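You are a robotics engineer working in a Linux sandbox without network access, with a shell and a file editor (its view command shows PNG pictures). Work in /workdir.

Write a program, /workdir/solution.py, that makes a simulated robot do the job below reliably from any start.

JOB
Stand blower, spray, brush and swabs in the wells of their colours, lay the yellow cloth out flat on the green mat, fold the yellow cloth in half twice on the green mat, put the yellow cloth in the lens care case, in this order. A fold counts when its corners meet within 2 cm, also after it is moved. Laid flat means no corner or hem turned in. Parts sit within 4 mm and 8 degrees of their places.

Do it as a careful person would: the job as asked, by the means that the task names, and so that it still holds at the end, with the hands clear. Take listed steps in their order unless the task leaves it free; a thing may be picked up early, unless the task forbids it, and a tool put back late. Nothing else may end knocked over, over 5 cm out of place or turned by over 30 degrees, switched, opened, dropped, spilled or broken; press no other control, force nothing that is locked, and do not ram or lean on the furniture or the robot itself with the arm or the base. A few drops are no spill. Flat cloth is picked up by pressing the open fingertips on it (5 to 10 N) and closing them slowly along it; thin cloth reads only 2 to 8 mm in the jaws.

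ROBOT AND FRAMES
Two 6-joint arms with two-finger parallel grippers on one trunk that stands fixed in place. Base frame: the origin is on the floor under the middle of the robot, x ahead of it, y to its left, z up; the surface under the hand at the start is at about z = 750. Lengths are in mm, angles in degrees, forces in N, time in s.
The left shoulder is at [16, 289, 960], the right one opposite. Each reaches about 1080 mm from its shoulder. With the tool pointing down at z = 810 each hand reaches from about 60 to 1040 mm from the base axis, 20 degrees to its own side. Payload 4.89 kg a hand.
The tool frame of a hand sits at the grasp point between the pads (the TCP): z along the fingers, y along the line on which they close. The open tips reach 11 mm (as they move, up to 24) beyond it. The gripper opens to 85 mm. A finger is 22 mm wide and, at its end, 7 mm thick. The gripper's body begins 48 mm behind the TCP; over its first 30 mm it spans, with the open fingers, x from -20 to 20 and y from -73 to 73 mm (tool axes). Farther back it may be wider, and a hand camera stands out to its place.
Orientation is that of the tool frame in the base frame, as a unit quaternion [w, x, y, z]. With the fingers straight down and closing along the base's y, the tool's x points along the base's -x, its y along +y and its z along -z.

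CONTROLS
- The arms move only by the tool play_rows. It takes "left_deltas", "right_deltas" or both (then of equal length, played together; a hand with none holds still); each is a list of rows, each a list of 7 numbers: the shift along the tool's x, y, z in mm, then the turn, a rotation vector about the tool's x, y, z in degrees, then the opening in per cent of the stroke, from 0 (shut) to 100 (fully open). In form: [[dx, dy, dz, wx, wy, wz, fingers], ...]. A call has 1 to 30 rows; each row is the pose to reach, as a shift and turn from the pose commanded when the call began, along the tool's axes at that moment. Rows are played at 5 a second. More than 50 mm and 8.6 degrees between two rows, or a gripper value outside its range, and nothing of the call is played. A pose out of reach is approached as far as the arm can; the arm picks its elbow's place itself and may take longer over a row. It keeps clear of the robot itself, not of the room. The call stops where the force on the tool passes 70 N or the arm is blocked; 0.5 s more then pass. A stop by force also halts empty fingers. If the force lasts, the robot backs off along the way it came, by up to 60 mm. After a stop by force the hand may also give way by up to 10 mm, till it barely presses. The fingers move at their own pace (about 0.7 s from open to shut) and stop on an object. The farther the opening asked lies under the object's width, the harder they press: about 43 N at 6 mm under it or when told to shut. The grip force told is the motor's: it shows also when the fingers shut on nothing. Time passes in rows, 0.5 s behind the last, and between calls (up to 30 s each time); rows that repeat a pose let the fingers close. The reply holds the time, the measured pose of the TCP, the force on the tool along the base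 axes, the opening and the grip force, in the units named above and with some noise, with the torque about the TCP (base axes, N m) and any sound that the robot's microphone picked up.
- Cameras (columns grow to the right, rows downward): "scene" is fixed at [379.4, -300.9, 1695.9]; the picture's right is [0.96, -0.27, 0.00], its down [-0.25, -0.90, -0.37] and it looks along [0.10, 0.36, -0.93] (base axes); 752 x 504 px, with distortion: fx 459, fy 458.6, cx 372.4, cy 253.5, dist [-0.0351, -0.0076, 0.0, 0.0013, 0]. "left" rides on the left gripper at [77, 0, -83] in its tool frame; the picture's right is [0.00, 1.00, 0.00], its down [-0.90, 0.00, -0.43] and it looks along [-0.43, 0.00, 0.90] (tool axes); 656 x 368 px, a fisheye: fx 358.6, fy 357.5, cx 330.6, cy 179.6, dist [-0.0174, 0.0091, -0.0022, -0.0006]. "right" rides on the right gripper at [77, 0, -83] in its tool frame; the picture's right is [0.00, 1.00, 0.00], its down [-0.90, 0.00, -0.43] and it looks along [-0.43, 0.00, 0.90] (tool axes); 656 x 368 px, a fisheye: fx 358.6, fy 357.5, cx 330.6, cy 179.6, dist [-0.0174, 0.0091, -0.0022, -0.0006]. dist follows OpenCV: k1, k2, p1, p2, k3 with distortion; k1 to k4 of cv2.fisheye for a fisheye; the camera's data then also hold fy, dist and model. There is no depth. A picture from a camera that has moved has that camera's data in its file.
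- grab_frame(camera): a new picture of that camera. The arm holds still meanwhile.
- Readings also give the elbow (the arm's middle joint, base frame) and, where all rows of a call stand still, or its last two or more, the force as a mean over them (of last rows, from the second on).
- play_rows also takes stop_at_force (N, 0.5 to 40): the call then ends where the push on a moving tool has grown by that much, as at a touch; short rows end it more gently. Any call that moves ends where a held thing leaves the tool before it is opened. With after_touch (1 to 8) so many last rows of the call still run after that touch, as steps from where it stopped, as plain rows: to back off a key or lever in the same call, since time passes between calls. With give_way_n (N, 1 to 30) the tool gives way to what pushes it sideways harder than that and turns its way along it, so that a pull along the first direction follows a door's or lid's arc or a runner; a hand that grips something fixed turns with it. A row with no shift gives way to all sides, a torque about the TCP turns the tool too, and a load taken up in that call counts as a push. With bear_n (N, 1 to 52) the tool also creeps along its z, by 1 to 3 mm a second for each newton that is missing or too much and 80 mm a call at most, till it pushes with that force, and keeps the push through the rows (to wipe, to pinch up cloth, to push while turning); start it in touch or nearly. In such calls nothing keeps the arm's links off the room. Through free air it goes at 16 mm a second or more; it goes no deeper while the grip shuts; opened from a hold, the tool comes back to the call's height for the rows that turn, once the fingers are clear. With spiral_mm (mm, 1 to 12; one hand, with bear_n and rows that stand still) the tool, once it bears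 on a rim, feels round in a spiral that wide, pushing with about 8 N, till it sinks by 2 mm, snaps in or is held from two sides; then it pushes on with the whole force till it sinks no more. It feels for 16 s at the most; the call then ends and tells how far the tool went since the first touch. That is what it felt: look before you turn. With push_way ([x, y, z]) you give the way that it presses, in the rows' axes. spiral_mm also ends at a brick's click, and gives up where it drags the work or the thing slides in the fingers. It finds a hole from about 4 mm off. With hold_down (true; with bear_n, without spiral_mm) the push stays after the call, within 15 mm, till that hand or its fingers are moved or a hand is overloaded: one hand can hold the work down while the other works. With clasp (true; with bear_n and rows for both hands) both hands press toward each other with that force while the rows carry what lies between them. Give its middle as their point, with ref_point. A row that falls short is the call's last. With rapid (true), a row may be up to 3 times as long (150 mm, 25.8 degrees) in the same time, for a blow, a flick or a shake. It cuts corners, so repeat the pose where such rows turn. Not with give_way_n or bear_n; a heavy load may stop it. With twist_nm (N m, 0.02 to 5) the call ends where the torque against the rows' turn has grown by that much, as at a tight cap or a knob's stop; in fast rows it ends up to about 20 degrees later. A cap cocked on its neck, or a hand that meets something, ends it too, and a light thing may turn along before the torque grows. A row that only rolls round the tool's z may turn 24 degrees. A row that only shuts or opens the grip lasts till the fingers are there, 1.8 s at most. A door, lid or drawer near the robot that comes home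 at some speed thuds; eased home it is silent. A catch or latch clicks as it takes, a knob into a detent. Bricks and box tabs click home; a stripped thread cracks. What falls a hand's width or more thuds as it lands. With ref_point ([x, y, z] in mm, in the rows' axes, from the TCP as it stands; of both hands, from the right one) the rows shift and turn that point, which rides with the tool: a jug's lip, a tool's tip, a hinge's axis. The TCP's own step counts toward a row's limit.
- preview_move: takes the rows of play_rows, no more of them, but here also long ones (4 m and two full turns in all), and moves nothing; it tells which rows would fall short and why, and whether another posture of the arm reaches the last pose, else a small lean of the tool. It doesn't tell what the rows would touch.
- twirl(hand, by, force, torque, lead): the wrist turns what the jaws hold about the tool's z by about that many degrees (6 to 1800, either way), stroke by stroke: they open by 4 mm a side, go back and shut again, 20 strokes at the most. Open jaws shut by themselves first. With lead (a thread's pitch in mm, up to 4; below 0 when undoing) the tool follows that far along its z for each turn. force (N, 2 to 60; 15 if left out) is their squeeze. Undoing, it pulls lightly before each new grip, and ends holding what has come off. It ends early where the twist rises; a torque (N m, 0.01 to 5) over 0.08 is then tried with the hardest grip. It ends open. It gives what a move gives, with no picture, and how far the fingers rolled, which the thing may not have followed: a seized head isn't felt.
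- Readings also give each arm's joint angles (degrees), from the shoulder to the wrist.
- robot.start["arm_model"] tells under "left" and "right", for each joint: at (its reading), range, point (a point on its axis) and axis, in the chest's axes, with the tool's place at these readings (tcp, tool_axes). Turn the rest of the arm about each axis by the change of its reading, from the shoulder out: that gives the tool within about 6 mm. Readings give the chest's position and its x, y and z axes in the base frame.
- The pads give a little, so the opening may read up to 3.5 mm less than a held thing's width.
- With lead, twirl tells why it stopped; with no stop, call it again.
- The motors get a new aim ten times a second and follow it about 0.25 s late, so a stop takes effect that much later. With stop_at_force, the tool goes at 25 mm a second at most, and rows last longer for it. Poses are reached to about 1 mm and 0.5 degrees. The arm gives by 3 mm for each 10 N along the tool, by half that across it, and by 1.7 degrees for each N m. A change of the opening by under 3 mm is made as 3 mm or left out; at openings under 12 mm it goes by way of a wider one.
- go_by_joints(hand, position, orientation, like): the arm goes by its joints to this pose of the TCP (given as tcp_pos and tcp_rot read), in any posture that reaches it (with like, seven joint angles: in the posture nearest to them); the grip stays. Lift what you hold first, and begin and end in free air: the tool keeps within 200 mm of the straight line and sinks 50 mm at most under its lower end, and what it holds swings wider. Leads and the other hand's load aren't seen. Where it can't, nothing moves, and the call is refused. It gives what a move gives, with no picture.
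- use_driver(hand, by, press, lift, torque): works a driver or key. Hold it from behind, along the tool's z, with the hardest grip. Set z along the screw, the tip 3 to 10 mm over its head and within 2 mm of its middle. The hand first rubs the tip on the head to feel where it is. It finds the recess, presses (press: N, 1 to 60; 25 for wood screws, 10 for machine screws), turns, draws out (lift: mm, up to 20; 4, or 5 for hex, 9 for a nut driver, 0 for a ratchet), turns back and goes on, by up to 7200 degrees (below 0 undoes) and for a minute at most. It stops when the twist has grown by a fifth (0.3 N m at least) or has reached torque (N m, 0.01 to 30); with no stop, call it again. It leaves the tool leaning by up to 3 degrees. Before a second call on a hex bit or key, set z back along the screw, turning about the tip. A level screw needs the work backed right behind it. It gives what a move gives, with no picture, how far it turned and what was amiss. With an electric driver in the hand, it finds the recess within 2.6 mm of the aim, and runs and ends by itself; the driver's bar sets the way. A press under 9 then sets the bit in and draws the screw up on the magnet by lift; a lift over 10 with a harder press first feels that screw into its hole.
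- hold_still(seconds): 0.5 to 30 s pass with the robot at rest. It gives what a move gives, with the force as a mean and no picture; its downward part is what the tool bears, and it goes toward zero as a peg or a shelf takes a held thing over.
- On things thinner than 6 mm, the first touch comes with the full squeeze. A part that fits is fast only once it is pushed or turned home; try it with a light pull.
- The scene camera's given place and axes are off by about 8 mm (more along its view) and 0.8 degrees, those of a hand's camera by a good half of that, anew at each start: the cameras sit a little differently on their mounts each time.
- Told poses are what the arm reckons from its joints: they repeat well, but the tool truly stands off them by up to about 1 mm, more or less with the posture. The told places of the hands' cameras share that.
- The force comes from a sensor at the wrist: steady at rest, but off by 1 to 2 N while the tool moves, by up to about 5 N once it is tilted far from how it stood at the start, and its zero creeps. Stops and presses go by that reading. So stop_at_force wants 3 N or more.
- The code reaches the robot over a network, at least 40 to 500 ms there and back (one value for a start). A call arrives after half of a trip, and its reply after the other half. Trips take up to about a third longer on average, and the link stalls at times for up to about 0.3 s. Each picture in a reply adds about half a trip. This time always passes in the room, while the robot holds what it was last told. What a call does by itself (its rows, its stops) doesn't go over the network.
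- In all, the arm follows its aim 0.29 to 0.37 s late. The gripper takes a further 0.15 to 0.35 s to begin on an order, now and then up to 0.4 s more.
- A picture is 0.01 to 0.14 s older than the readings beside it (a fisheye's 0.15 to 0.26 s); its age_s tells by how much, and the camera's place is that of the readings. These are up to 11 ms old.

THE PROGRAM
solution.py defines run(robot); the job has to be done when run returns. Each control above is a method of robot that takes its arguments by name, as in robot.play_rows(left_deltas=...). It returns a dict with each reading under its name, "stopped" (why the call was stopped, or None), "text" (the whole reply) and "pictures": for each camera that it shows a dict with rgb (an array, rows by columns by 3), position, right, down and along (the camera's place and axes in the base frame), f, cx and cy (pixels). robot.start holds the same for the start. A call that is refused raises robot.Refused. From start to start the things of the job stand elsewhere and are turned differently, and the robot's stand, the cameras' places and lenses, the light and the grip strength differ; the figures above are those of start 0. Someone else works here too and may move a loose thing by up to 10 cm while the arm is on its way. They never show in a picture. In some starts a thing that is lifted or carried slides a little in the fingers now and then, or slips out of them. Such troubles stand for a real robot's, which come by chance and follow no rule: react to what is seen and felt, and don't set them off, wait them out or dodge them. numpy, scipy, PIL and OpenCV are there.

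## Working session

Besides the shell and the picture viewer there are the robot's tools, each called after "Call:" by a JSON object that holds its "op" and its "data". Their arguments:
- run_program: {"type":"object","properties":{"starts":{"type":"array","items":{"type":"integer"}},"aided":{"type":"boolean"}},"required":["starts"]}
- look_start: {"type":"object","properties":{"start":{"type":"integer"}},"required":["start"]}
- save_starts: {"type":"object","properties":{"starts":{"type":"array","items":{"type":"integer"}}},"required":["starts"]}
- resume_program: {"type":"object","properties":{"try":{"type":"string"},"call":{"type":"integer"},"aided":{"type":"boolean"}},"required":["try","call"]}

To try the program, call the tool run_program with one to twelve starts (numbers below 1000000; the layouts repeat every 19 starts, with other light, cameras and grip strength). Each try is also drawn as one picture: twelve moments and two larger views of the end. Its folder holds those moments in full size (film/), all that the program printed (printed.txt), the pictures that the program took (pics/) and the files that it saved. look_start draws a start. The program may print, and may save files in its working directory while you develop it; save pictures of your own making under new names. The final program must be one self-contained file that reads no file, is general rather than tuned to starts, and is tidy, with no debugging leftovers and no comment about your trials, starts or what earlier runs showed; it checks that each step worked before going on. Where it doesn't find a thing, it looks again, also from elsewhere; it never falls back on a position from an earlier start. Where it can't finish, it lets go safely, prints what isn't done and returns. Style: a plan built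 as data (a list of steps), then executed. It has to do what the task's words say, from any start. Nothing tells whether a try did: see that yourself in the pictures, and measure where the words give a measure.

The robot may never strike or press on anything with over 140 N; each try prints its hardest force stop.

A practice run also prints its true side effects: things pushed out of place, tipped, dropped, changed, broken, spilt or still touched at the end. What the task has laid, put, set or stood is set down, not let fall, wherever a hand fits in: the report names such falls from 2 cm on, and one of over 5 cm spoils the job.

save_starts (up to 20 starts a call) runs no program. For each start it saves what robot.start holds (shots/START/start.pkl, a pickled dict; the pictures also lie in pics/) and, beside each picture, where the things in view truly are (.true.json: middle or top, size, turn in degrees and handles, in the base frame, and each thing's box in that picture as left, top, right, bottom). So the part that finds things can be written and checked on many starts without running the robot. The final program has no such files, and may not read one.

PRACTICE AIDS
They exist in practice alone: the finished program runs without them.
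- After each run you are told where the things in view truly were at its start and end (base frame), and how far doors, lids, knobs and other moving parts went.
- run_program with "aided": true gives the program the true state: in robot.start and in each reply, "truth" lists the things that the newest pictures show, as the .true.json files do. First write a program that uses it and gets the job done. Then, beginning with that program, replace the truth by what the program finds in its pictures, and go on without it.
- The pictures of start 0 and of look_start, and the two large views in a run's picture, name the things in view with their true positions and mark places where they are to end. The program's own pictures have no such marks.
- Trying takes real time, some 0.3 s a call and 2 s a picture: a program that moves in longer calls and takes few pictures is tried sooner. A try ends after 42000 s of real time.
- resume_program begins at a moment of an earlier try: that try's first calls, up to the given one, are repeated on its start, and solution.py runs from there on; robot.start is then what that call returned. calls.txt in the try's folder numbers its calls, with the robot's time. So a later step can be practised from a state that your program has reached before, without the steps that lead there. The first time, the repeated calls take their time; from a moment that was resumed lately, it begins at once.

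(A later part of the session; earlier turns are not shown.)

```bash
cd /workdir/dev; sed -n 1,545p src/20_vision.py
```

```text
# ---------------------------------------------------------------- colours

# Hue range (0 to 180, may wrap), least saturation, least brightness.
COLOURS = {
    'wood': (170, 15, 45, 30),
    'orange': (5, 18, 120, 70),
    'yellow': (18, 36, 70, 45),
    'green': (40, 88, 70, 25),
    'blue': (98, 120, 80, 35),
    'purple': (128, 165, 70, 30),
}


def is_colour(rgb, name):
    low, high, saturation, brightness = COLOURS[name]
    h, s, v = cv2.split(cv2.cvtColor(rgb, cv2.COLOR_RGB2HSV))
    hue = (h >= low) & (h <= high) if low < high else (h >= low) | (h <= high)
    return hue & (s >= saturation) & (v >= brightness)


def ramp(x, low, high):
    return np.clip((x - low) / (high - low), 0, 1).astype(np.float32)


def likeness(rgb, name):
    """How much each pixel looks like the paint of an item or of its well, 0 to 1."""
    soft = cv2.GaussianBlur(rgb, (0, 0), 0.7)
    r, g, b = np.moveaxis(soft.astype(np.float32) + 4, -1, 0)
    top = np.maximum(np.maximum(r, g), b)
    colourless = ramp((top - np.minimum(np.minimum(r, g), b)) / top, 0.42, 0.25)
    if name == 'plain':
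        return colourless
    if name == 'dark':
        return ramp(r / np.median(r), 0.75, 0.45)
    if name == 'orange':
        hue, wood = (g - b) / np.maximum(r - b, 1), is_colour(soft, 'wood')
        deep = ramp((g - b) / top, 0.15, 0.27) * ramp(g / b / np.percentile(np.append((g / b)[wood], 1.15), 25), 1.3, 1.75)
        glaring = ramp(hue - np.percentile(np.append(hue[wood], 0.22), 25), 0.1, 0.15) * ramp(hue, 0.62, 0.55) * ramp(r, 175, 205)
        return np.maximum(is_colour(soft, name) * deep, glaring * ramp((r - b) / r, 0.3, 0.42))
    if name == 'green':
        return is_colour(soft, name) * ramp(b / g, 0.67, 0.57)
    return is_colour(soft, name).astype(np.float32)


def largest_patch(mask):
    labels, count = ndimage.label(mask)
    return labels == 1 + np.argmax(np.bincount(labels.ravel())[1:]) if count else mask


def climb(score, start, steps):
    """The nearest maximum of a score."""
    start = np.asarray(start, float)
    found = minimize(lambda x: -score(x), start, method='Nelder-Mead',
                     options={'initial_simplex': np.vstack([start, start + np.diag(steps)]),
                              'xatol': 0.03, 'fatol': 1e-4})
    return found.x, -found.fun


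def grid(*ranges):
    """All combinations of (half width, step) offsets."""
    axes = [np.arange(-half, half + step / 2, step) for half, step in ranges]
    return np.stack(np.meshgrid(*axes, indexing='ij'), -1).reshape(-1, len(axes))


# ---------------------------------------------------------------- the mat

MAT_SIZE = np.array([296.0, 320.0])
Spot = namedtuple('Spot', 'middle angle')


def find_mat(views, near, half):
    """The mat, placed by its near, far and right edges; the case may cover its left part."""
    plans = [Plan(view, near, half, MAT_Z, 2.0) for view in views]
    green = np.any([is_colour(p.rgb, 'green') & p.seen for p in plans], axis=0)
    patch = largest_patch(ndimage.binary_opening(green, np.ones((9, 9))))
    if patch.sum() * 4 < 0.3 * MAT_SIZE.prod():
        return None
    points = plans[0].xy[patch & ~ndimage.binary_erosion(patch)]
    angle = min(np.arange(-20, 20.1, 0.25),
                key=lambda a: np.ptp(turned(points, -a)[:, 0]) - np.percentile(turned(points - points.mean(0), -a)[:, 1], 1)
                + np.percentile(turned(points - points.mean(0), -a)[:, 1], 12))
    x, y = turned(points, -angle).T
    if abs(np.ptp(x) - MAT_SIZE[0]) > 25:
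        return None
    middle = [(x.min() + x.max()) / 2, np.percentile(y, 6) - 1 + MAT_SIZE[1] / 2]
    return Spot(turned(middle, angle), float(angle))


# ---------------------------------------------------------------- the items

# parts: (colour, [(height, radius), ...]) from the foot up; well: place in the case's own axes.
Item = namedtuple('Item', 'name colour parts width grip_height well well_radius')
ITEMS = (
    Item('blower', 'orange', [('orange', [(0, 17), (20, 17), (32, 22), (52, 22), (68, 8)]),
                              ('dark', [(68, 6.5), (98, 2)])], 44, 56, (-68, 98.3), 20),
    Item('spray', 'blue', [('blue', [(0, 15), (58, 15)]),
                           ('plain', [(58, 9), (68, 9), (68.1, 6.5), (83, 6.5)])], 30, 53, (-18, 98.3), 18),
    Item('brush', 'green', [('green', [(0, 11), (48, 11)]), (None, [(48, 8.5), (60, 8.5)]),
                            ('plain', [(60, 8), (78, 11.5), (88, 6)])], 22, 50, (27, 98.3), 14),
    Item('swabs', 'purple', [('purple', [(0, 13), (62, 13)]),
                             ('plain', [(62, 14), (74, 14)])], 28, 58, (71, 98.3), 16),
)
CIRCLE = np.array([unit(a) for a in range(0, 360, 6)])


def item_height(item):
    return item.parts[-1][1][-1][0]


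def slices(item):
    """Height, radius and part number of thin slices of an item."""
    rows = []
    for number, (_, profile) in enumerate(item.parts):
        heights, radii = np.array(profile, float).T
        for h in np.linspace(heights[0], heights[-1], int(np.ptp(heights) / 2) + 1):
            rows.append((h, np.interp(h, heights, radii), number))
    return np.array(rows).T


def discs(item, eye, foot):
    """An upright item's slices as the eye throws them on the level of its foot."""
    heights, radii, numbers = slices(item)
    gain = (eye[2] - foot[2]) / (eye[2] - foot[2] - heights)
    return eye[:2] + (foot[:2] - eye[:2]) * gain[:, None], radii * gain, numbers.astype(int)


def outline(middles, radii):
    """Points and outward normals round a union of discs."""
    points = middles[:, None] + radii[:, None, None] * CIRCLE
    depth = (radii - norm(points[:, :, None] - middles)).max(axis=2)
    points, normals = points[depth < 0.02], np.broadcast_to(CIRCLE, points.shape)[depth < 0.02]
    _, keep = np.unique(np.round(points / 2.5), axis=0, return_index=True)
    return points[keep], normals[keep]


def item_scores(view, item, feet):
    """For each foot place, how well the colours show the item upright there; and the share of it in view."""
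    feet = np.asarray(feet, float)
    maps = {c: likeness(view.rgb, c) for c, _ in item.parts if c}
    clear = (view.clear * ~is_colour(view.rgb, 'yellow')).astype(np.float32)
    away = feet[:, :2] - view.eye[:2]
    distances = norm(away)
    along = away / np.maximum(distances, 1e-6)[:, None]
    across = along[:, ::-1] * [-1, 1]
    scores, shares = np.zeros(len(feet)), np.zeros(len(feet))
    bands = np.round(distances / 20)
    for band in np.unique(bands):
        chosen = np.flatnonzero(bands == band)
        foot = at(view.eye[:2] + [distances[chosen].mean(), 0], feet[0, 2])
        middles, radii, numbers = discs(item, view.eye, foot)
        middles = middles - foot[:2]
        rim, normals = outline(middles, radii)
        cells = grid((2 * radii.max() + middles[-1, 0], 3.0), (radii.max(), 3.0))
        inside = norm(cells[:, None] - middles) < radii
        owner = np.where(inside, numbers, -1).max(axis=1)

        def mean_of(image, local, most):
            local = local[np.linspace(0, len(local) - 1, min(most, len(local))).astype(int)]
            xy = (feet[chosen, None, :2] + local[:, :1] * along[chosen, None] + local[:, 1:] * across[chosen, None])
            points = np.dstack([xy, np.full(xy.shape[:2], feet[0, 2])])
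            seen = view.sample(clear, points)
            return (view.sample(image, points) * seen).sum(axis=1) / np.maximum(seen.sum(axis=1), 1), seen.mean(axis=1)

        body = cells[owner == 0] if (owner == 0).sum() > 5 else rim
        head_colour = item.parts[-1][0]
        in_body, share = mean_of(maps[item.colour], body, 50)
        round_body, _ = mean_of(maps[item.colour], rim + 4 * normals, 40)
        in_head, _ = mean_of(maps[head_colour], cells[owner == len(item.parts) - 1], 25)
        scores[chosen] = (in_body - round_body) * (0.4 + 0.6 * in_head)
        shares[chosen] = share
    return scores, shares


def edge_score(view, item, foot):
    """A score of the sideways shift of an upright item: the colour step across its outline."""
    plan = Plan(view, foot, 230, foot[2], 0.75)
    logs = np.log(cv2.GaussianBlur(plan.rgb.astype(np.float32), (0, 0), 0.8) + 12)
    layers = [logs[..., 1] * 0.7, (logs[..., 0] - logs[..., 1]) * 1.5, (logs[..., 1] - logs[..., 2]) * 1.5]
    middles, radii, _ = discs(item, view.eye, foot)
    rim, normals = outline(middles, radii)
    nearest = np.abs(norm(rim[:, None] - middles) - radii).argmin(axis=1)
    gain = (radii / slices(item)[1])[nearest, None]
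    keep = plan.read(ndimage.binary_erosion(plan.seen, iterations=6) * 1.0, rim) > 0.9
    rim, normals, gain = rim[keep], normals[keep], gain[keep]

    def score(shift):
        points = rim + gain * np.asarray(shift)[..., None, :]
        steps = [plan.read(layer, points + 1.2 * normals) - plan.read(layer, points - 1.2 * normals) for layer in layers]
        return np.sqrt(np.sqrt(np.square(steps).sum(axis=0))).sum(axis=-1) / 60
    return score


def find_item(views, item, near, half, level=TABLE_Z, exclude=None):
    """Where an item stands upright, or None."""
    def best_of(places):
        feet = np.column_stack([places, np.full(len(places), level)])
        scores, shares = np.moveaxis(np.array([item_scores(v, item, feet) for v in views]), 1, 0)
        weights = ramp(shares, 0.3, 0.7)
        total = (scores * weights).sum(axis=0) / np.maximum(weights.sum(axis=0), 1)
        return places[total.argmax()], total.max()

    places = np.asarray(near) + grid((half, 4.0), (half, 4.0))
    if exclude is not None:
        places = places[~exclude(places)]
    place, score = best_of(places)
    place, score = best_of(place + grid((6, 1.0), (6, 1.0)))
    note('item', item.name, place, score)
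    if score < 0.25:
        return None
    edges = [edge_score(v, item, at(place, level)) for v in views]
    shifts = grid((4, 1.0), (4, 1.0))
    start = shifts[sum(edge(shifts) for edge in edges).argmax()]
    return place + climb(lambda x: sum(edge(x) for edge in edges), start, [0.5, 0.5])[0]


# ---------------------------------------------------------------- the case

CASE_SIZE = np.array([200.0, 275.0])
CASE_TOP_Z, WELL_TOP_Z, CASE_FLOOR_Z = 779.0, 772.0, 755.0
TRAY_MIDDLE, TRAY_SIZE = np.array([0.0, -38.0]), np.array([194.0, 193.0])
CASE_WALLS = [((-98.5, -136), (-98.5, 136)), ((98.5, -136), (98.5, 136)), ((-98.5, -136), (98.5, -136)),
              ((-98.5, 136), (98.5, 136)), ((-98.5, 60), (98.5, 60))]


def on_case(case, local):
    return case.middle + turned(local, case.angle)


def ridge_score(view, points, normals, z, width):
    """A score of the case's place: how much brighter than their sides the given thin rims are."""
    image = np.log(cv2.GaussianBlur(view.rgb.astype(np.float32).sum(axis=2), (0, 0), 0.8) + 30)
    local = points + np.array([0, -width, width])[:, None, None] * normals
    clear = cv2.erode(view.clear, np.ones((5, 5)), borderValue=0)

    def score(x):
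        xy = turned(local, x[2]) + x[:2]
        uv = view.project(np.dstack([xy, np.full(xy.shape[:2], z + (x[3] if len(x) > 3 else 0))]))
        index = [uv[..., 1], uv[..., 0]]
        rim, one, other = ndimage.map_coordinates(image, index, order=1, mode='nearest')
        seen = ndimage.map_coordinates(clear, index, order=0).all(axis=0)
        return (np.tanh(2 * rim - one - other) * seen).sum() / len(points)
    return score


def wall_score(view):
    points = np.concatenate([np.linspace(a, b, 40) for a, b in CASE_WALLS])
    normals = np.concatenate([[(1, 0) if a[0] == b[0] else (0, 1)] * 40 for a, b in CASE_WALLS])
    return ridge_score(view, points, normals, CASE_TOP_Z, 3.5)


def ring_score(view, items):
    points = np.concatenate([item.well + item.well_radius * CIRCLE for item in items])
    return ridge_score(view, points, np.concatenate([CIRCLE] * len(items)), WELL_TOP_Z, 2.6)


def find_case(views, near, half):
    """The case, by its grey shape and the colours of its wells, then by the rims of its walls."""
    step = 4.0
    plans = [Plan(view, near, half + 200, WELL_TOP_Z + 4, step / 2) for view in views]
    seen = np.maximum(sum(p.seen.astype(np.float32) for p in plans), 1)

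    def merged(maps, size):
        return cv2.blur(sum(m * p.seen for m, p in zip(maps, plans)).astype(np.float32) / seen, (size, size))

    grey = merged([2 * likeness(p.rgb, 'plain') - 1 for p in plans], 5)
    paints = [merged([likeness(p.rgb, item.colour) for p in plans], 19) for item in ITEMS]
    body = grid((88, 44), (125, 25))
    body = body[body[:, 1] < 60]
    edge = np.concatenate([np.linspace(a, b, 6, endpoint=False) for a, b in
                           zip(box_corners(0, CASE_SIZE + 34), np.roll(box_corners(0, CASE_SIZE + 34), 1, axis=0))])
    margin, size = int(200 / (step / 2)), len(grey)

    def shifted(image, local, angle):
        rows, cols = np.round(turned(local, angle) / (step / 2)).astype(int) + margin
        return image[rows:rows + size - 2 * margin:2, cols:cols + size - 2 * margin:2]

    best = (-np.inf, None)
    for angle in np.arange(0, 360, 4.0):
        shape = (sum(shifted(grey, p, angle) for p in body) / len(body)
                 - sum(shifted(grey, p, angle) for p in edge) / len(edge))
        colour = sum(np.minimum(shifted(paint, item.well, angle), 0.3) for paint, item in zip(paints, ITEMS))
        total = (shape + colour) * (colour > 0.35)
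        index = np.unravel_index(total.argmax(), total.shape)
        if total[index] > best[0]:
            best = (total[index], np.array([*plans[0].xy[margin + 2 * index[0], margin + 2 * index[1]], angle]))
    if best[0] < 1.2:
        return None
    rims = [score for view in views for score in (wall_score(view), ring_score(view, ITEMS))]

    def score(x):
        return sum(rim(x) for rim in rims) / len(views)

    for reach in ((24, 9, 3), (33, 33, 7.5)):
        guess = best[1]
        for offsets in (grid(*zip(reach, (3, 3, 1.5))), grid((3, 1), (3, 1), (1.5, 0.5))):
            guess = max(guess + np.column_stack([turned(offsets[:, :2], guess[2]), offsets[:, 2]]), key=score)
        guess, height = climb(score, guess, [0.5, 0.5, 0.3])
        note('case', guess, best[0], height)
        if height > 0.33:
            return Spot(guess[:2], wrap(guess[2]))
    return None


def find_well(view, case, item, empty):
    """From close by: the case as its bright rims show it, set by the item's own well; None if they are elsewhere."""
    rings, walls, own = ring_score(view, empty), wall_score(view), ring_score(view, [item])
    guess = np.array([*case.middle, case.angle])
    guess = max(guess + grid((6, 1), (6, 1), (0, 1)), key=lambda x: rings(x) + walls(x))
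    guess, _ = climb(lambda x: rings(x) + walls(x), [*guess, 0], [0.5, 0.5, 0.3, 1.0])
    shift, height = climb(lambda x: own([*(guess[:2] + x), *guess[2:]]), [0, 0], [0.4, 0.4])
    note('well', guess, shift, height)
    return Spot(guess[:2] + shift, wrap(guess[2])) if height > 0.25 and norm(shift) < 2.5 else None


# ---------------------------------------------------------------- items in any pose

UP = np.array([0.0, 0.0, 1.0])
Sight = namedtuple('Sight', 'foot axis')     # axis: the way from the foot to the head


def tilt_of(axis):
    return float(np.degrees(np.arccos(np.clip(axis[2], -1, 1))))


def swung(axis, by):
    """An axis swung about two directions across it, by degrees."""
    across = np.linalg.svd(axis[None])[2][1:]
    return Rot.from_rotvec(np.asarray(by) @ across, degrees=True).apply(axis)


def hull(pixels):
    return cv2.convexHull(np.int32(pixels.reshape(-1, 2) * 8))


def well_mask(view, item, case, margin):
    """The pixels that an item's well takes up."""
    mask, rim = np.zeros_like(view.clear), on_case(case, item.well + (item.well_radius + margin) * CIRCLE)
    well = view.project([[at(xy, z) for xy in rim] for z in (CASE_FLOOR_Z + 1, WELL_TOP_Z)])
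    if well.min() > -999:
        cv2.fillConvexPoly(mask, hull(well), 1, shift=3)
    return mask > 0


def paint_of(view, item, case, seated=False):
    """How much each pixel shows an item's paint, and where that can be told: not behind fingers or cloth, nor at its empty well."""
    telling = view.clear * ~is_colour(view.rgb, 'yellow') * (seated | ~well_mask(view, item, case, 3.5))
    return likeness(view.rgb, item.colour) * telling, telling


def paint_places(views, item, case, near):
    """The middles of patches of an item's colour and size, the nearest first."""
    places = []
    for view in views:
        plan = Plan(view, near, 600, TABLE_Z + 25, 3.0)
        paint = view.sample(paint_of(view, item, case)[0], np.dstack([plan.xy, np.full(plan.seen.shape, plan.z)]))
        count, _, stats, middles = cv2.connectedComponentsWithStats(np.uint8(ndimage.binary_opening(paint > 0.5, np.ones((3, 3)))))
        for area, place in zip(stats[1:, cv2.CC_STAT_AREA] * 9, plan.place(middles[1:])):
            if 200 < area < 6000 and all(norm(place - known) > 45 for known in places):
                places.append(place)
    return sorted(places, key=lambda place: norm(place - near))


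class Patch:
    """The patch of an item's colour that a view shows round a point, to compare with drawings of the item."""

    def __init__(self, view, item, point, case, seated=False):
        self.view = view
        self.well = well_mask(view, item, case, 1.0) & seated
        paint, self.telling = paint_of(view, item, case, seated)
        labels = ndimage.label(ndimage.binary_opening(paint > 0.4, np.ones((3, 3))))[0]
        uv = view.project(point + grid((24, 4), (24, 4), (0, 1))).round().astype(int)
        met = np.unique(ndimage.map_coordinates(labels, uv.T[::-1], order=0))
        self.paint = paint * ndimage.binary_dilation(np.isin(labels, met[met > 0]), iterations=2)
        self.area = self.paint.sum()
        knots = np.array([(*knot, number) for number, (_, profile) in enumerate(item.parts, 1) for knot in profile])
        self.heights, self.radii, self.numbers = knots.T
        self.pieces = np.flatnonzero(np.diff(self.numbers) == 0)

    def drawing(self, sight):
        """A window of the picture, and the number of the part that each of its pixels would show."""
        middles = sight.foot + self.heights[:, None] * sight.axis
        uv = self.view.project(middles[:, None] + self.radii[:, None, None] * (CIRCLE[::3] @ np.linalg.svd(sight.axis[None])[2][1:]))
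        low, high = (np.int32(np.clip(edge, 0, self.paint.shape[::-1])) for edge in (uv.min(axis=(0, 1)) - 8, uv.max(axis=(0, 1)) + 8))
        parts = np.zeros(np.maximum(high - low, 0)[::-1], np.uint8)
        for k in self.pieces[::1 if (self.view.eye - middles[1]) @ sight.axis > 0 else -1] if parts.size else []:
            cv2.fillConvexPoly(parts, hull(uv[k:k + 2] - low), int(self.numbers[k]), shift=3)
        return np.s_[low[1]:high[1], low[0]:high[0]], parts

    def overlap(self, sight):
        """The share that the patch and the drawn body have in common."""
        window, parts = self.drawing(sight)
        body = ((parts == 1) | (parts == 0) & self.well[window]) & (self.telling[window] > 0)
        common = self.paint[window][body].sum()
        return common / max(body.sum() + (self.paint[window].sum() * 3 + self.area) / 4 - common, 1)

    def head_contrast(self, sight):
        """How much the place of the drawn head differs from what is round it, 0 to 1."""
        window, parts = self.drawing(sight)
        head = (parts > 1) & (self.telling[window] > 0)
        beside = ndimage.binary_dilation(head, iterations=6) & ~ndimage.binary_dilation(parts > 0, iterations=2)
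        if head.sum() < 10 or beside.sum() < 10:
            return 0.0
        logs = np.log(self.view.rgb[window] + 20.0)
        return np.minimum(norm(logs[head][:, None] - logs[beside][::4]).min(axis=1) * 3, 1).mean()

    def pixels(self):
        return np.argwhere(self.paint > 0.5)[:, ::-1]


def fit_item(views, item, near, case):
    """How an item stands or lies, from views at some distance from each other; None if it is not there."""
    patches = [Patch(view, item, at(near, TABLE_Z + 25), case) for view in views]
    if min(patch.area for patch in patches) < 100:
        return None
    height = min(np.arange(TABLE_Z + 8, TABLE_Z + 70, 2),
                 key=lambda z: np.ptp([p.view.on_level(p.pixels().mean(axis=0), z)[0] for p in patches], axis=0).sum())
    middle, way = line_through(np.concatenate([p.view.on_level(p.pixels()[::5], height) for p in patches]))
    fits = []
    for seed in (UP, at(way, 0), at(-way, 0)):
        def sight(x):
            axis = swung(seed, x[3:])
            return Sight(x[:3] - axis * item.parts[0][1][-1][0] / 2, axis)

        best = [*middle, height, 0, 0]
        for scale in (1.0, 0.4):
            best, overlap = climb(lambda x: np.mean([p.overlap(sight(x)) for p in patches]), best, scale * np.array([4, 4, 4, 15, 15]))
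        fits.append((overlap + 0.3 * np.mean([p.head_contrast(sight(best)) for p in patches]), overlap, sight(best)))
    note('fits', [(round(float(f[0]), 2), round(float(f[1]), 2), f[2].foot.round(), f[2].axis.round(2)) for f in fits])
    _, overlap, found = max(fits, key=lambda fit: fit[0])
    return found if overlap > 0.55 else None


def stands_at(view, item, foot, case, tilt):
    """Whether a view shows an item on a place, upright within an angle."""
    seated = foot[2] == CASE_FLOOR_Z
    patch = Patch(view, item, foot + 38 * UP, case, seated)

    def sight(x):
        return Sight(foot + at(x[2:], 0), swung(UP, x[:2]))

    best, share = climb(lambda x: patch.overlap(sight(x)) - 0.004 * norm(x[2:]) ** 2, np.zeros(4), [4, 4, 1, 1])
    note('stands', item.name, norm(best[:2]), best[2:], share)
    return share > (0.65 if seated else 0.5) and norm(best[:2]) < tilt


def slid_by(view, item, foot, case, allowance):
    """How far a held item has slid down from where its foot should be; None if it is far down or askew."""
    patch = Patch(view, item, foot + 30 * UP, case)
    overlap, slide = max((patch.overlap(Sight(foot - slide * UP, UP)), slide) for slide in range(-3, 20))
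    note('slid', item.name, slide, overlap)
    return slide if overlap > (0.55 if item.colour == 'orange' else 0.77) - allowance and slide < 9 else None


# ---------------------------------------------------------------- the cloth

CLOTH_SIDE = 246.0
SPACING = 2.0       # between the points of an outline

# inward: heading of the bisector into the cloth; rise: how far two views of it differ, nil where it lies flat.
Corner = namedtuple('Corner', 'tip inward angle rise index')
# outline: anticlockwise from above; middle, size, angle: the smallest rectangle round it.
Cloth = namedtuple('Cloth', 'outline corners area middle size angle')


def cross(a, b):
    return a[..., 0] * b[..., 1] - a[..., 1] * b[..., 0]


def area_of(outline):
    return cross(outline, np.roll(outline, -1, axis=0)).sum() / 2


def line_through(points):
    """A point and the direction of the best line through points."""
    middle = points.mean(axis=0)
    way = np.linalg.svd(points - middle, full_matrices=False)[2][0]
    return middle, way * np.sign(way @ (points[-1] - points[0]))


def meeting(a, b):
    return a[0] + a[1] * cross(b[0] - a[0], b[1]) / cross(a[1], b[1])


def yellow_patch(plan):
    yellow = ndimage.binary_opening(is_colour(cv2.GaussianBlur(plan.rgb, (0, 0), 0.8), 'yellow'), np.ones((3, 3)))
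    return ndimage.binary_fill_holes(largest_patch(yellow & plan.seen))


def outline_of(plan, patch):
    contours, _ = cv2.findContours(patch.astype(np.uint8), cv2.RETR_EXTERNAL, cv2.CHAIN_APPROX_NONE)
    points = ndimage.gaussian_filter1d(plan.place(contours[0][:, 0]), 1.5, axis=0, mode='wrap')
    points = points if area_of(points) > 0 else points[::-1]
    points = np.vstack([points, points[:1]])
    along = np.concatenate([[0], np.cumsum(norm(np.diff(points, axis=0)))])
    return np.column_stack([np.interp(np.arange(0, along[-1], SPACING), along, c) for c in points.T])


def corners_of(outline, rises):
    """The pointed places of an outline."""
    before, after = outline - np.roll(outline, 9, axis=0), np.roll(outline, -9, axis=0) - outline
    turns = np.degrees(np.arctan2(cross(before, after), (before * after).sum(axis=1)))
    rises = ndimage.uniform_filter1d(rises, 31, mode='wrap')
    corners = []
    for index in np.flatnonzero((turns > 35) & (turns == ndimage.maximum_filter1d(turns, 15, mode='wrap'))):
        one, two = (line_through(outline.take(index + way * np.arange(2, 17), axis=0, mode='wrap')) for way in (1, -1))
        angle = wrap(heading(two[1]) - heading(one[1]), 180)
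        if 20 < angle < 150:
            tip = meeting(one, two)
            tip = tip if norm(tip - outline[index]) < 5 else outline[index]
            corners.append(Corner(tip, heading(one[1]) + angle / 2, angle, rises[index], index))
    return corners


def find_cloth(views, near, level=MAT_Z, whole=True, half=300):
    """The cloth as far as the views agree on it; with `whole`, None unless each shows all of it."""
    plans = [Plan(view, near, half, level + 2) for view in views]
    patches = [yellow_patch(plan) for plan in plans]
    if whole and any((patch & ~ndimage.binary_erosion(plan.seen, iterations=3)).any() for plan, patch in zip(plans, patches)):
        return None
    common = largest_patch(np.all(patches, axis=0))
    if common.sum() < 3000:
        return None
    outline = outline_of(plans[0], common)
    rises = plans[0].read(ndimage.distance_transform_edt(np.any(patches, axis=0)), outline) - 1
    middle, size, angle = cv2.minAreaRect(outline.astype(np.float32))
    size = size[::-1] if abs(wrap(angle, 0, 180)) > 45 else size
    return Cloth(outline, corners_of(outline, rises), common.sum(), np.array(middle), np.array(size), wrap(angle, 0, 90))


def corner_near(cloth, xy, within):
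    corners = [c for c in (cloth.corners if cloth else []) if norm(c.tip - xy) < within]
    return min(corners, key=lambda c: norm(c.tip - xy), default=None)


def is_flat(cloth, allowance):
    """Four square corners, a full side apart, round the full area: no corner or hem is turned in."""
    tips = np.array([c.tip for c in cloth.corners if abs(c.angle - 90) < 13 + allowance]).reshape(-1, 2)
    return (len(tips) == 4 and np.abs(norm(tips - np.roll(tips, 1, axis=0)) - CLOTH_SIDE).max() < 7 + allowance
            and cloth.area > CLOTH_SIDE * (CLOTH_SIDE - 4 - allowance))
```

```bash
cd /workdir/runs; for d in 041_start*; do echo "== $d"; grep -E "ENDS|SIDES|GAPS (fold1|hanging|fold2|tray|put back|ironed)|TAUT2|SETBACK|SCOOP" $d/log.txt | cut -c1-190; done | head -150
```

```text
== 041_start171
[110 280.3|1837] GAPS hanging [11, 248, 246, 244, 242, 6] [2.9, 2.9]
[119 299.2|1998] GAPS fold1 [3, 247, 245, 246, 244, 5] [127.75 249.14] 34.81 0.98
[119 299.2|1998] ENDS [591.25  90.02] [490.67  19.6 ] {'kind': 'B', 'stroke': 12, 'contact': 4, 'lean': 25, 'order': 'both'}
[128 317.9|2077] SETBACK Slipped('stopped in row 2 (right hand): the held thing left the tool; the commanded pose is now the measured one') ses in rows.items()}, options)
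== 041_start172
[112 250.0|1602] GAPS hanging [5, 244, 237, 246, 239, 7] [2.4, 2.4]
[121 267.3|1769] GAPS fold1 [3, 249, 244, 246, 241, 6] [125.71 251.41] 34.59 0.97
[121 267.3|1769] ENDS [590.28  38.71] [491.7 -31. ] {'kind': 'B', 'stroke': 12, 'contact': 4, 'lean': 25, 'order': 'both'}
[140 300.9|1979] SIDES False [ 23.  24. 197. 238.] [3.1, 0.0]
[146 311.3|2030] GAPS put back [13, 229, 213, 238, 222, 17] [128.49 239.98]
[153 328.5|2120] GAPS ironed [7, 242, 232, 246, 236, 11] [129.49 247.41]
[153 328.5|2120] ENDS [591.44  37.66] [491.18 -32.65] {'kind': 'A', 'lean': 25}
[168 357.2|2396] SIDES True [  9.  10. 201. 215.] [2.9, 4.0]
[172 362.3|2464] TAUT2 84.3 94.72 [2.9, 4.0]
[175 366.4|2512] GAPS hanging [21, 29, 37, 25, 31, 33] [2.9, 3.6]
[184 382.9|2682] GAPS fold2 [19, 30, 13, 17, 9, 17] [135.61 120.99] 0.96
[201 417.0|2859] SCOOP 1.9 [549.47  -5.28 756.27]
[218 444.2|3033] SCOOP 2.9 [534.77  -8.65 756.47]
[235 472.8|3205] SCOOP 1.9 [538.15  -8.19 756.47]
[252 500.7|3440] SCOOP 3.1 [524.24  -9.9  756.37]
[269 524.3|3688] GAPS tray [17, 25, 15, 16, 19, 17] [129.78 141.26] 0.94
== 041_start173
[143 369.7|2423] GAPS hanging [244, 240, 16, 8, 234, 230] [2.4, 2.4]
[152 389.6|2625] GAPS fold1 [245, 245, 4, 1, 246, 246] [127.97 250.39] 34.91 0.97
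[152 389.6|2625] ENDS [640.47  87.24] [538.41  16.8 ] {'kind': 'B', 'stroke': 12, 'contact': 4, 'lean': 25, 'order': 'both'}
[171 431.8|2916] SIDES True [  6.   9. 204. 213.] [2.0, 3.2]
[175 438.7|2974] TAUT2 90.59 95.21 [2.0, 3.2]
[178 443.9|3037] GAPS hanging [21, 21, 14, 6, 13, 10] [2.0, 3.2]
[187 463.2|3186] GAPS fold2 [15, 11, 9, 11, 14, 4] [131.29 127.04] 0.95
[202 499.4|3338] SCOOP 12.0 [599.1   46.29 756.87]
[219 536.4|3628] SCOOP 3.6 [592.51  45.59 756.87]
== 041_start175
[96 246.4|1660] GAPS hanging [4, 248, 244, 248, 244, 6] [2.8, 2.4]
[105 265.5|1834] GAPS fold1 [4, 250, 246, 247, 244, 4] [127.36 250.43] 34.0 0.97
[105 265.5|1834] ENDS [541.76 136.43] [441.1   67.95] {'kind': 'B', 'stroke': 15, 'contact': 4, 'lean': 25, 'order': 'both'}
[114 285.3|1926] SETBACK Slipped('stopped in row 2 (right hand): the held thing left the tool; the commanded pose is now the measured one') ses in rows.items()}, options)
[197 497.7|3538] GAPS hanging [238, 245, 12, 30, 232, 239] [2.4, 2.4]
== 041_start176
[92 218.9|1366] GAPS hanging [8, 242, 241, 243, 242, 2] [2.6, 2.3]
[101 237.1|1553] GAPS fold1 [10, 247, 245, 245, 243, 3] [128.19 252.51] 34.35 0.98
[101 237.1|1553] ENDS [689.84  90.94] [587.1   18.74] {'kind': 'B', 'stroke': 15, 'contact': 5, 'lean': 25, 'order': 'both'}
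[110 254.2|1628] SETBACK Slipped('stopped in row 2 (right hand): the held thing left the tool; the commanded pose is now the measured one') ses in rows.items()}, options)
[180 426.5|2893] GAPS hanging [22, 248, 241, 239, 233, 20] [2.6, 2.6]
[189 444.5|3052] GAPS fold1 [8, 248, 246, 241, 238, 4] [126.86 249.9 ] 35.47 0.98
[189 444.5|3052] ENDS [691.23  88.55] [589.11  17.73] {'kind': 'B', 'stroke': 15, 'contact': 5, 'lean': 25, 'order': 'both'}
[198 461.5|3110] SETBACK Slipped('stopped in row 2 (right hand): the held thing left the tool; the commanded pose is now the measured one') ses in rows.items()}, options)
== 041_start178
[186 404.0|2467] GAPS hanging [247, 244, 4, 3, 247, 244] [2.6, 2.6]
[195 421.9|2644] GAPS fold1 [249, 245, 3, 4, 250, 246] [125.89 250.74] 34.69 0.98
[195 421.9|2644] ENDS [592.41  39.66] [490.77 -30.74] {'kind': 'B', 'stroke': 9, 'contact': 3, 'lean': 25, 'order': 'both'}
[214 457.5|2905] SIDES True [  9.  12. 213. 233.] [2.6, 2.3]
[220 469.4|2967] GAPS put back [218, 227, 7, 9, 224, 233] [131.35 231.68]
[227 486.2|3046] GAPS ironed [243, 244, 5, 1, 247, 247] [128.99 246.2 ]
[227 486.2|3046] ENDS [595.89  36.86] [492.35 -26.18] {'kind': 'B', 'stroke': 14, 'contact': 4, 'lean': 25, 'order': 'both'}
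[246 521.8|3277] SIDES True [  2.   5. 211. 216.] [3.3, 2.6]
[250 527.3|3359] TAUT2 90.31 104.55 [3.3, 2.6]
[253 531.7|3426] GAPS hanging [6, 79, 85, 84, 90, 19] [3.3, 2.6]
[262 548.5|3579] GAPS fold2 [3, 69, 73, 72, 76, 7] [164.56 134.26] 0.81
[267 558.9|3607] SETBACK Spoiled() ceback (most recent call last):
== 041_start179
[123 317.3|1875] GAPS hanging [2, 243, 240, 244, 241, 4] [2.6, 2.9]
[132 337.5|2054] GAPS fold1 [2, 249, 246, 246, 244, 3] [127.72 250.29] 34.74 0.98
[132 337.5|2054] ENDS [539.23  86.76] [437.55  15.8 ] {'kind': 'B', 'stroke': 9, 'contact': 3, 'lean': 32, 'order': 'both'}
[141 358.6|2155] SETBACK Slipped('stopped in row 2 (right hand): the held thing left the tool; the commanded pose is now the measured one') ses in rows.items()}, options)
[224 562.9|3283] GAPS hanging [247, 245, 3, 3, 244, 242] [2.9, 2.9]
[233 582.6|3531] GAPS fold1 [249, 246, 4, 4, 247, 244] [128.   249.21] 34.67 0.97
[233 582.6|3531] ENDS [538.4   86.24] [437.69  16.8 ] {'kind': 'B', 'stroke': 9, 'contact': 3, 'lean': 32, 'order': 'both'}
[242 603.0|3634] SETBACK Slipped('stopped in row 2 (right hand): the held thing left the tool; the commanded pose is now the measured one') ses in rows.items()}, options)
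== 041_start181
[89 208.1|1316] GAPS hanging [3, 247, 243, 246, 242, 5] [2.5, 2.5]
[98 226.1|1508] GAPS fold1 [4, 249, 244, 246, 241, 5] [127.4  252.18] 34.53 0.98
[98 226.1|1508] ENDS [690.94  40.21] [588.76 -31.65] {'kind': 'B', 'stroke': 12, 'contact': 4, 'lean': 32, 'order': 'both'}
[117 258.6|1687] SIDES True [ 19.  20. 207. 242.] [2.5, 2.2]
[123 269.5|1750] GAPS put back [21, 226, 218, 244, 236, 8] [131.82 242.91]
[130 286.5|1830] GAPS ironed [9, 239, 239, 243, 244, 2] [130.83 243.95]
[130 286.5|1830] ENDS [691.94  38.36] [588.38 -29.19] {'kind': 'F', 'lean': 25, 'contact': -4}
[148 319.4|2088] SIDES True [  6.  10. 206. 216.] [3.2, 3.2]
[152 325.7|2177] TAUT2 89.75 108.56 [3.2, 3.2]
[155 330.0|2244] GAPS hanging [9, 18, 13, 18, 14, 10] [3.2, 3.2]
[164 346.8|2419] GAPS fold2 [12, 15, 10, 13, 9, 7] [133.   129.98] 0.96
[181 382.3|2601] SCOOP 3.6 [649.64  -5.01 756.67]
[196 407.8|2825] GAPS tray [14, 13, 13, 11, 8, 6] [134.84 129.9 ] 0.98
== 041_start183
[85 207.3|1487] GAPS hanging [240, 247, 2, 7, 240, 247] [2.9, 2.9]
[94 225.6|1643] GAPS fold1 [244, 250, 2, 6, 243, 249] [126.01 249.58] 34.03 0.98
[94 225.6|1643] ENDS [591.76 137.85] [489.14  69.34] {'kind': 'B', 'stroke': 12, 'contact': 4, 'lean': 25, 'order': 'right'}
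[103 242.7|1726] SETBACK Slipped('stopped in row 2 (right hand): the held thing left the tool; the commanded pose is now the measured one') ses in rows.items()}, options)
[140 325.0|2216] GAPS hanging [244, 250, 4, 6, 241, 247] [2.9, 2.9]
[149 343.1|2400] GAPS fold1 [247, 250, 5, 4, 245, 249] [125.9  250.01] 34.27 0.99
[149 343.1|2400] ENDS [591.67 139.48] [488.5   69.85] {'kind': 'B', 'stroke': 12, 'contact': 4, 'lean': 25, 'order': 'right'}
[158 361.5|2493] SETBACK Slipped('stopped in row 2 (right hand): the held thing left the tool; the commanded pose is now the measured one') ses in rows.items()}, options)
== 041_start184
[125 299.1|1912] GAPS hanging [3, 247, 243, 244, 240, 7] [2.9, 2.9]
[134 317.9|2067] GAPS fold1 [5, 251, 246, 246, 241, 7] [127.58 250.74] 34.46 0.97
[134 317.9|2067] ENDS [689.24  86.65] [589.19  17.74] {'kind': 'B', 'stroke': 15, 'contact': 4, 'lean': 32, 'order': 'both'}
[153 357.4|2351] SIDES True [  6.   7. 205. 208.] [3.1, 3.1]
[157 363.8|2436] TAUT2 87.24 96.91 [3.1, 3.1]
[160 368.5|2497] GAPS hanging [17, 27, 15, 32, 20, 18] [3.1, 3.1]
[169 386.6|2687] GAPS fold2 [8, 13, 15, 10, 9, 5] [132.   130.86] 0.95
[186 425.3|2880] SCOOP 2.1 [649.17  48.57 756.27]
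[203 457.8|3094] SCOOP 2.3 [638.18  49.45 755.97]
[220 490.4|3296] SCOOP 2.1 [627.67  50.78 755.97]
[237 521.9|3565] SCOOP 3.6 [611.32  50.71 756.27]
== 041_start186
[149 351.4|2635] GAPS hanging [243, 246, 6, 17, 238, 241] [2.4, 2.8]
[158 369.3|2809] GAPS fold1 [246, 246, 2, 2, 244, 244] [126.87 248.35] 34.36 0.98
[158 369.3|2809] ENDS [545.01  38.83] [441.88 -31.83] {'kind': 'B', 'stroke': 12, 'contact': 3, 'lean': 25, 'order': 'right'}
[167 386.0|2878] SETBACK Slipped('stopped in row 2 (right hand): the held thing left the tool; the commanded pose is now the measured one') ses in rows.items()}, options)
== 041_start188
[131 303.1|1807] GAPS hanging [242, 241, 16, 3, 234, 233] [2.4, 2.7]
[140 321.2|1967] GAPS fold1 [244, 243, 16, 2, 235, 235] [127.3  250.42] 34.79 0.97
[140 321.2|1967] ENDS [739.51  36.93] [637.29 -31.55] {'kind': 'B', 'stroke': 18, 'contact': 6, 'lean': 25, 'order': 'both'}
[149 338.2|2045] SETBACK Slipped('stopped in row 2 (right hand): the held thing left the tool; the commanded pose is now the measured one') ses in rows.items()}, options)
[186 421.2|2626] GAPS hanging [240, 246, 5, 8, 237, 243] [2.4, 2.4]
[195 439.2|2804] GAPS fold1 [243, 248, 4, 5, 241, 246] [127.88 249.35] 34.71 0.98
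[195 439.2|2804] ENDS [741.64  36.38] [638.6  -33.55] {'kind': 'B', 'stroke': 18, 'contact': 6, 'lean': 25, 'order': 'both'}
[204 456.4|2892] SETBACK Slipped('stopped in row 2 (right hand): the held thing left the tool; the commanded pose is now the measured one') ses in rows.items()}, options)
```

```bash
cd /workdir/runs/041_start178; ls v2[3-6]*; grep -E "TRUE|PINCH|HEM" log.txt | tail -16 | cut -c1-220; cat /tmp/crop4.py; cat ../../dev/mont.py
```

```text
v230_right.pkl
v234_right.pkl
v235_left.pkl
v238_right.pkl
v241_right.pkl
v245_left.pkl
v246_right.pkl
v248_right.pkl
v251_left.pkl
v252_right.pkl
v256_right.pkl
v261_left.pkl
v262_right.pkl
v265_right.pkl
v267_right.pkl
[220 469.4|2967] TRUE seen [[443, 73, 755], [556, -113, 755], [561, -121, 755], [443, 80, 753]] open 0.46 top 778.0 sides [218.0, 9.0, 233.0, 7.0]
[220 469.4|2967] TRUE back [[443, 73, 755], [556, -113, 755], [561, -121, 755], [443, 80, 753]] open 0.46 top 778.0 sides [218.0, 9.0, 233.0, 7.0]
[227 486.2|3046] TRUE seen [[437, 82, 754], [564, -125, 755], [564, -126, 754], [438, 87, 753]] open 0.49 top 771.0 sides [243.0, 1.0, 247.0, 5.0]
[227 486.2|3046] TRUE ironed [[437, 82, 754], [564, -125, 755], [564, -126, 754], [438, 87, 753]] open 0.49 top 771.0 sides [243.0, 1.0, 247.0, 5.0]
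[235 501.8|3107] TRUE rucked [[438, 80, 753], [562, -123, 755], [564, -126, 754], [438, 87, 753]] open 0.49 top 768.0 sides [238.0, 4.0, 247.0, 7.0]
[238 507.2|3123] HEM [-1.8  -1.69 -1.51 -1.07 -1.22 -1.37]
[238 507.2|3123] TRUE bared [[438, 82, 753], [565, -125, 755], [564, -126, 754], [438, 87, 753]] open 0.49 top 767.0 sides [243.0, 2.0, 247.0, 5.0]
[241 511.4|3142] TRUE pressed [[438, 82, 753], [565, -125, 755], [564, -126, 754], [438, 87, 753]] open 0.49 top 767.0 sides [243.0, 2.0, 247.0, 5.0]
[243 520.7|3259] PINCH [4.3, 2.6] [3.3, 2.6]
[246 521.8|3277] TRUE hem pinched [[437, 63, 755], [551, -114, 755], [551, -116, 754], [437, 68, 753]] open 0.46 top 788.0 sides [211.0, 2.0, 216.0, 5.0]
[248 523.7|3305] TRUE lifted [[452, 40, 753], [532, -85, 754], [546, -99, 759], [455, 57, 753]] open 0.37 top 837.0 sides [148.0, 20.0, 181.0, 17.0]
[252 527.3|3366] TRUE taut [[451, 36, 753], [520, -90, 753], [547, -98, 760], [456, 57, 753]] open 0.37 top 837.0 sides [144.0, 29.0, 180.0, 22.0]
[253 531.7|3426] TRUE hanging [[359, -49, 779], [358, -55, 778], [382, 16, 740], [365, 25, 737]] open 0.12 top 901.0 sides [6.0, 84.0, 19.0, 85.0]
[256 539.5|3538] TRUE held [[455, -57, 754], [457, -58, 753], [417, 2, 753], [419, 8, 756]] open 0.28 top 782.0 sides [2.0, 72.0, 7.0, 74.0]
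[262 548.5|3579] TRUE seen [[454, -57, 754], [457, -58, 753], [418, 2, 753], [420, 8, 756]] open 0.3 top 781.0 sides [3.0, 72.0, 7.0, 73.0]
[262 548.5|3579] TRUE fold2 [[454, -57, 754], [457, -58, 753], [418, 2, 753], [420, 8, 756]] open 0.3 top 781.0 sides [3.0, 72.0, 7.0, 73.0]
import sys,pickle,cv2,numpy as np
cols=int(sys.argv[1]); x0,x1,y0,y1=map(int,sys.argv[2].split(',')); z=float(sys.argv[3]); ims=[]
for f in sys.argv[4:]:
    im=pickle.load(open(f,'rb'))['pic']['rgb'][:,:,::-1][y0:y1,x0:x1]
    im=cv2.resize(im,None,fx=z,fy=z,interpolation=cv2.INTER_CUBIC)
    cv2.putText(im,f.split('start')[-1][:-4],(4,16),0,.5,(255,255,255),2); ims.append(im)
while len(ims)%cols: ims.append(ims[0]*0)
cv2.imwrite('/tmp/m.jpg',np.vstack([np.hstack(ims[i:i+cols]) for i in range(0,len(ims),cols)]),[1,88])
import sys,glob,cv2,numpy as np,pickle,os
def rd(f):
    if f.endswith('.pkl'): return pickle.load(open(f,'rb'))['pic']['rgb'][:,:,::-1].copy()
    return cv2.imread(f)
def mont(files,out='/tmp/m.jpg',cols=3,w=656):
    ims=[]
    for f in files:
        im=rd(f) if isinstance(f,str) else f
        im=cv2.resize(im,(w,int(im.shape[0]*w/im.shape[1])),interpolation=cv2.INTER_AREA if w<im.shape[1] else cv2.INTER_CUBIC)
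        if isinstance(f,str): cv2.putText(im,os.path.basename(f)[:-4],(4,16),0,.55,(255,255,255),2)
        ims.append(im)
    rows=[]
    for i in range(0,len(ims),cols):
        r=ims[i:i+cols];h=max(a.shape[0] for a in r);R=np.zeros((h,w*cols,3),np.uint8)
        for j,a in enumerate(r):R[:a.shape[0],j*w:(j+1)*w]=a
        rows.append(R)
    cv2.imwrite(out,np.vstack(rows),[1,90])
if __name__=='__main__':
    mont(sys.argv[3:],cols=int(sys.argv[1]),w=int(sys.argv[2]))
```

```bash
cd /workdir/runs; python /tmp/crop4.py 3 130,530,60,368 1.4 041_start178/v{234,238,241,246,248,252}_right.pkl 041_start184/v$(ls 041_start184 | grep -E '^v14[0-9]_right' | sed -n 1p | cut -c2-) 041_start184/v$(ls 041_start184 | grep -E '^v14[0-9]_right' | sed -n 2p | cut -c2-) 041_start184/v$(ls 041_start184 | grep -E '^v14[0-9]_right' | sed -n 3p | cut -c2-) 041_start184/v153_right.pkl 041_start184/v155_right.pkl; ls 041_start184 | grep -E '^v1[45]'
```

```text
v141_right.pkl
v142_left.pkl
v145_right.pkl
v148_right.pkl
v152_left.pkl
v153_right.pkl
v155_right.pkl
v158_left.pkl
v159_right.pkl
```

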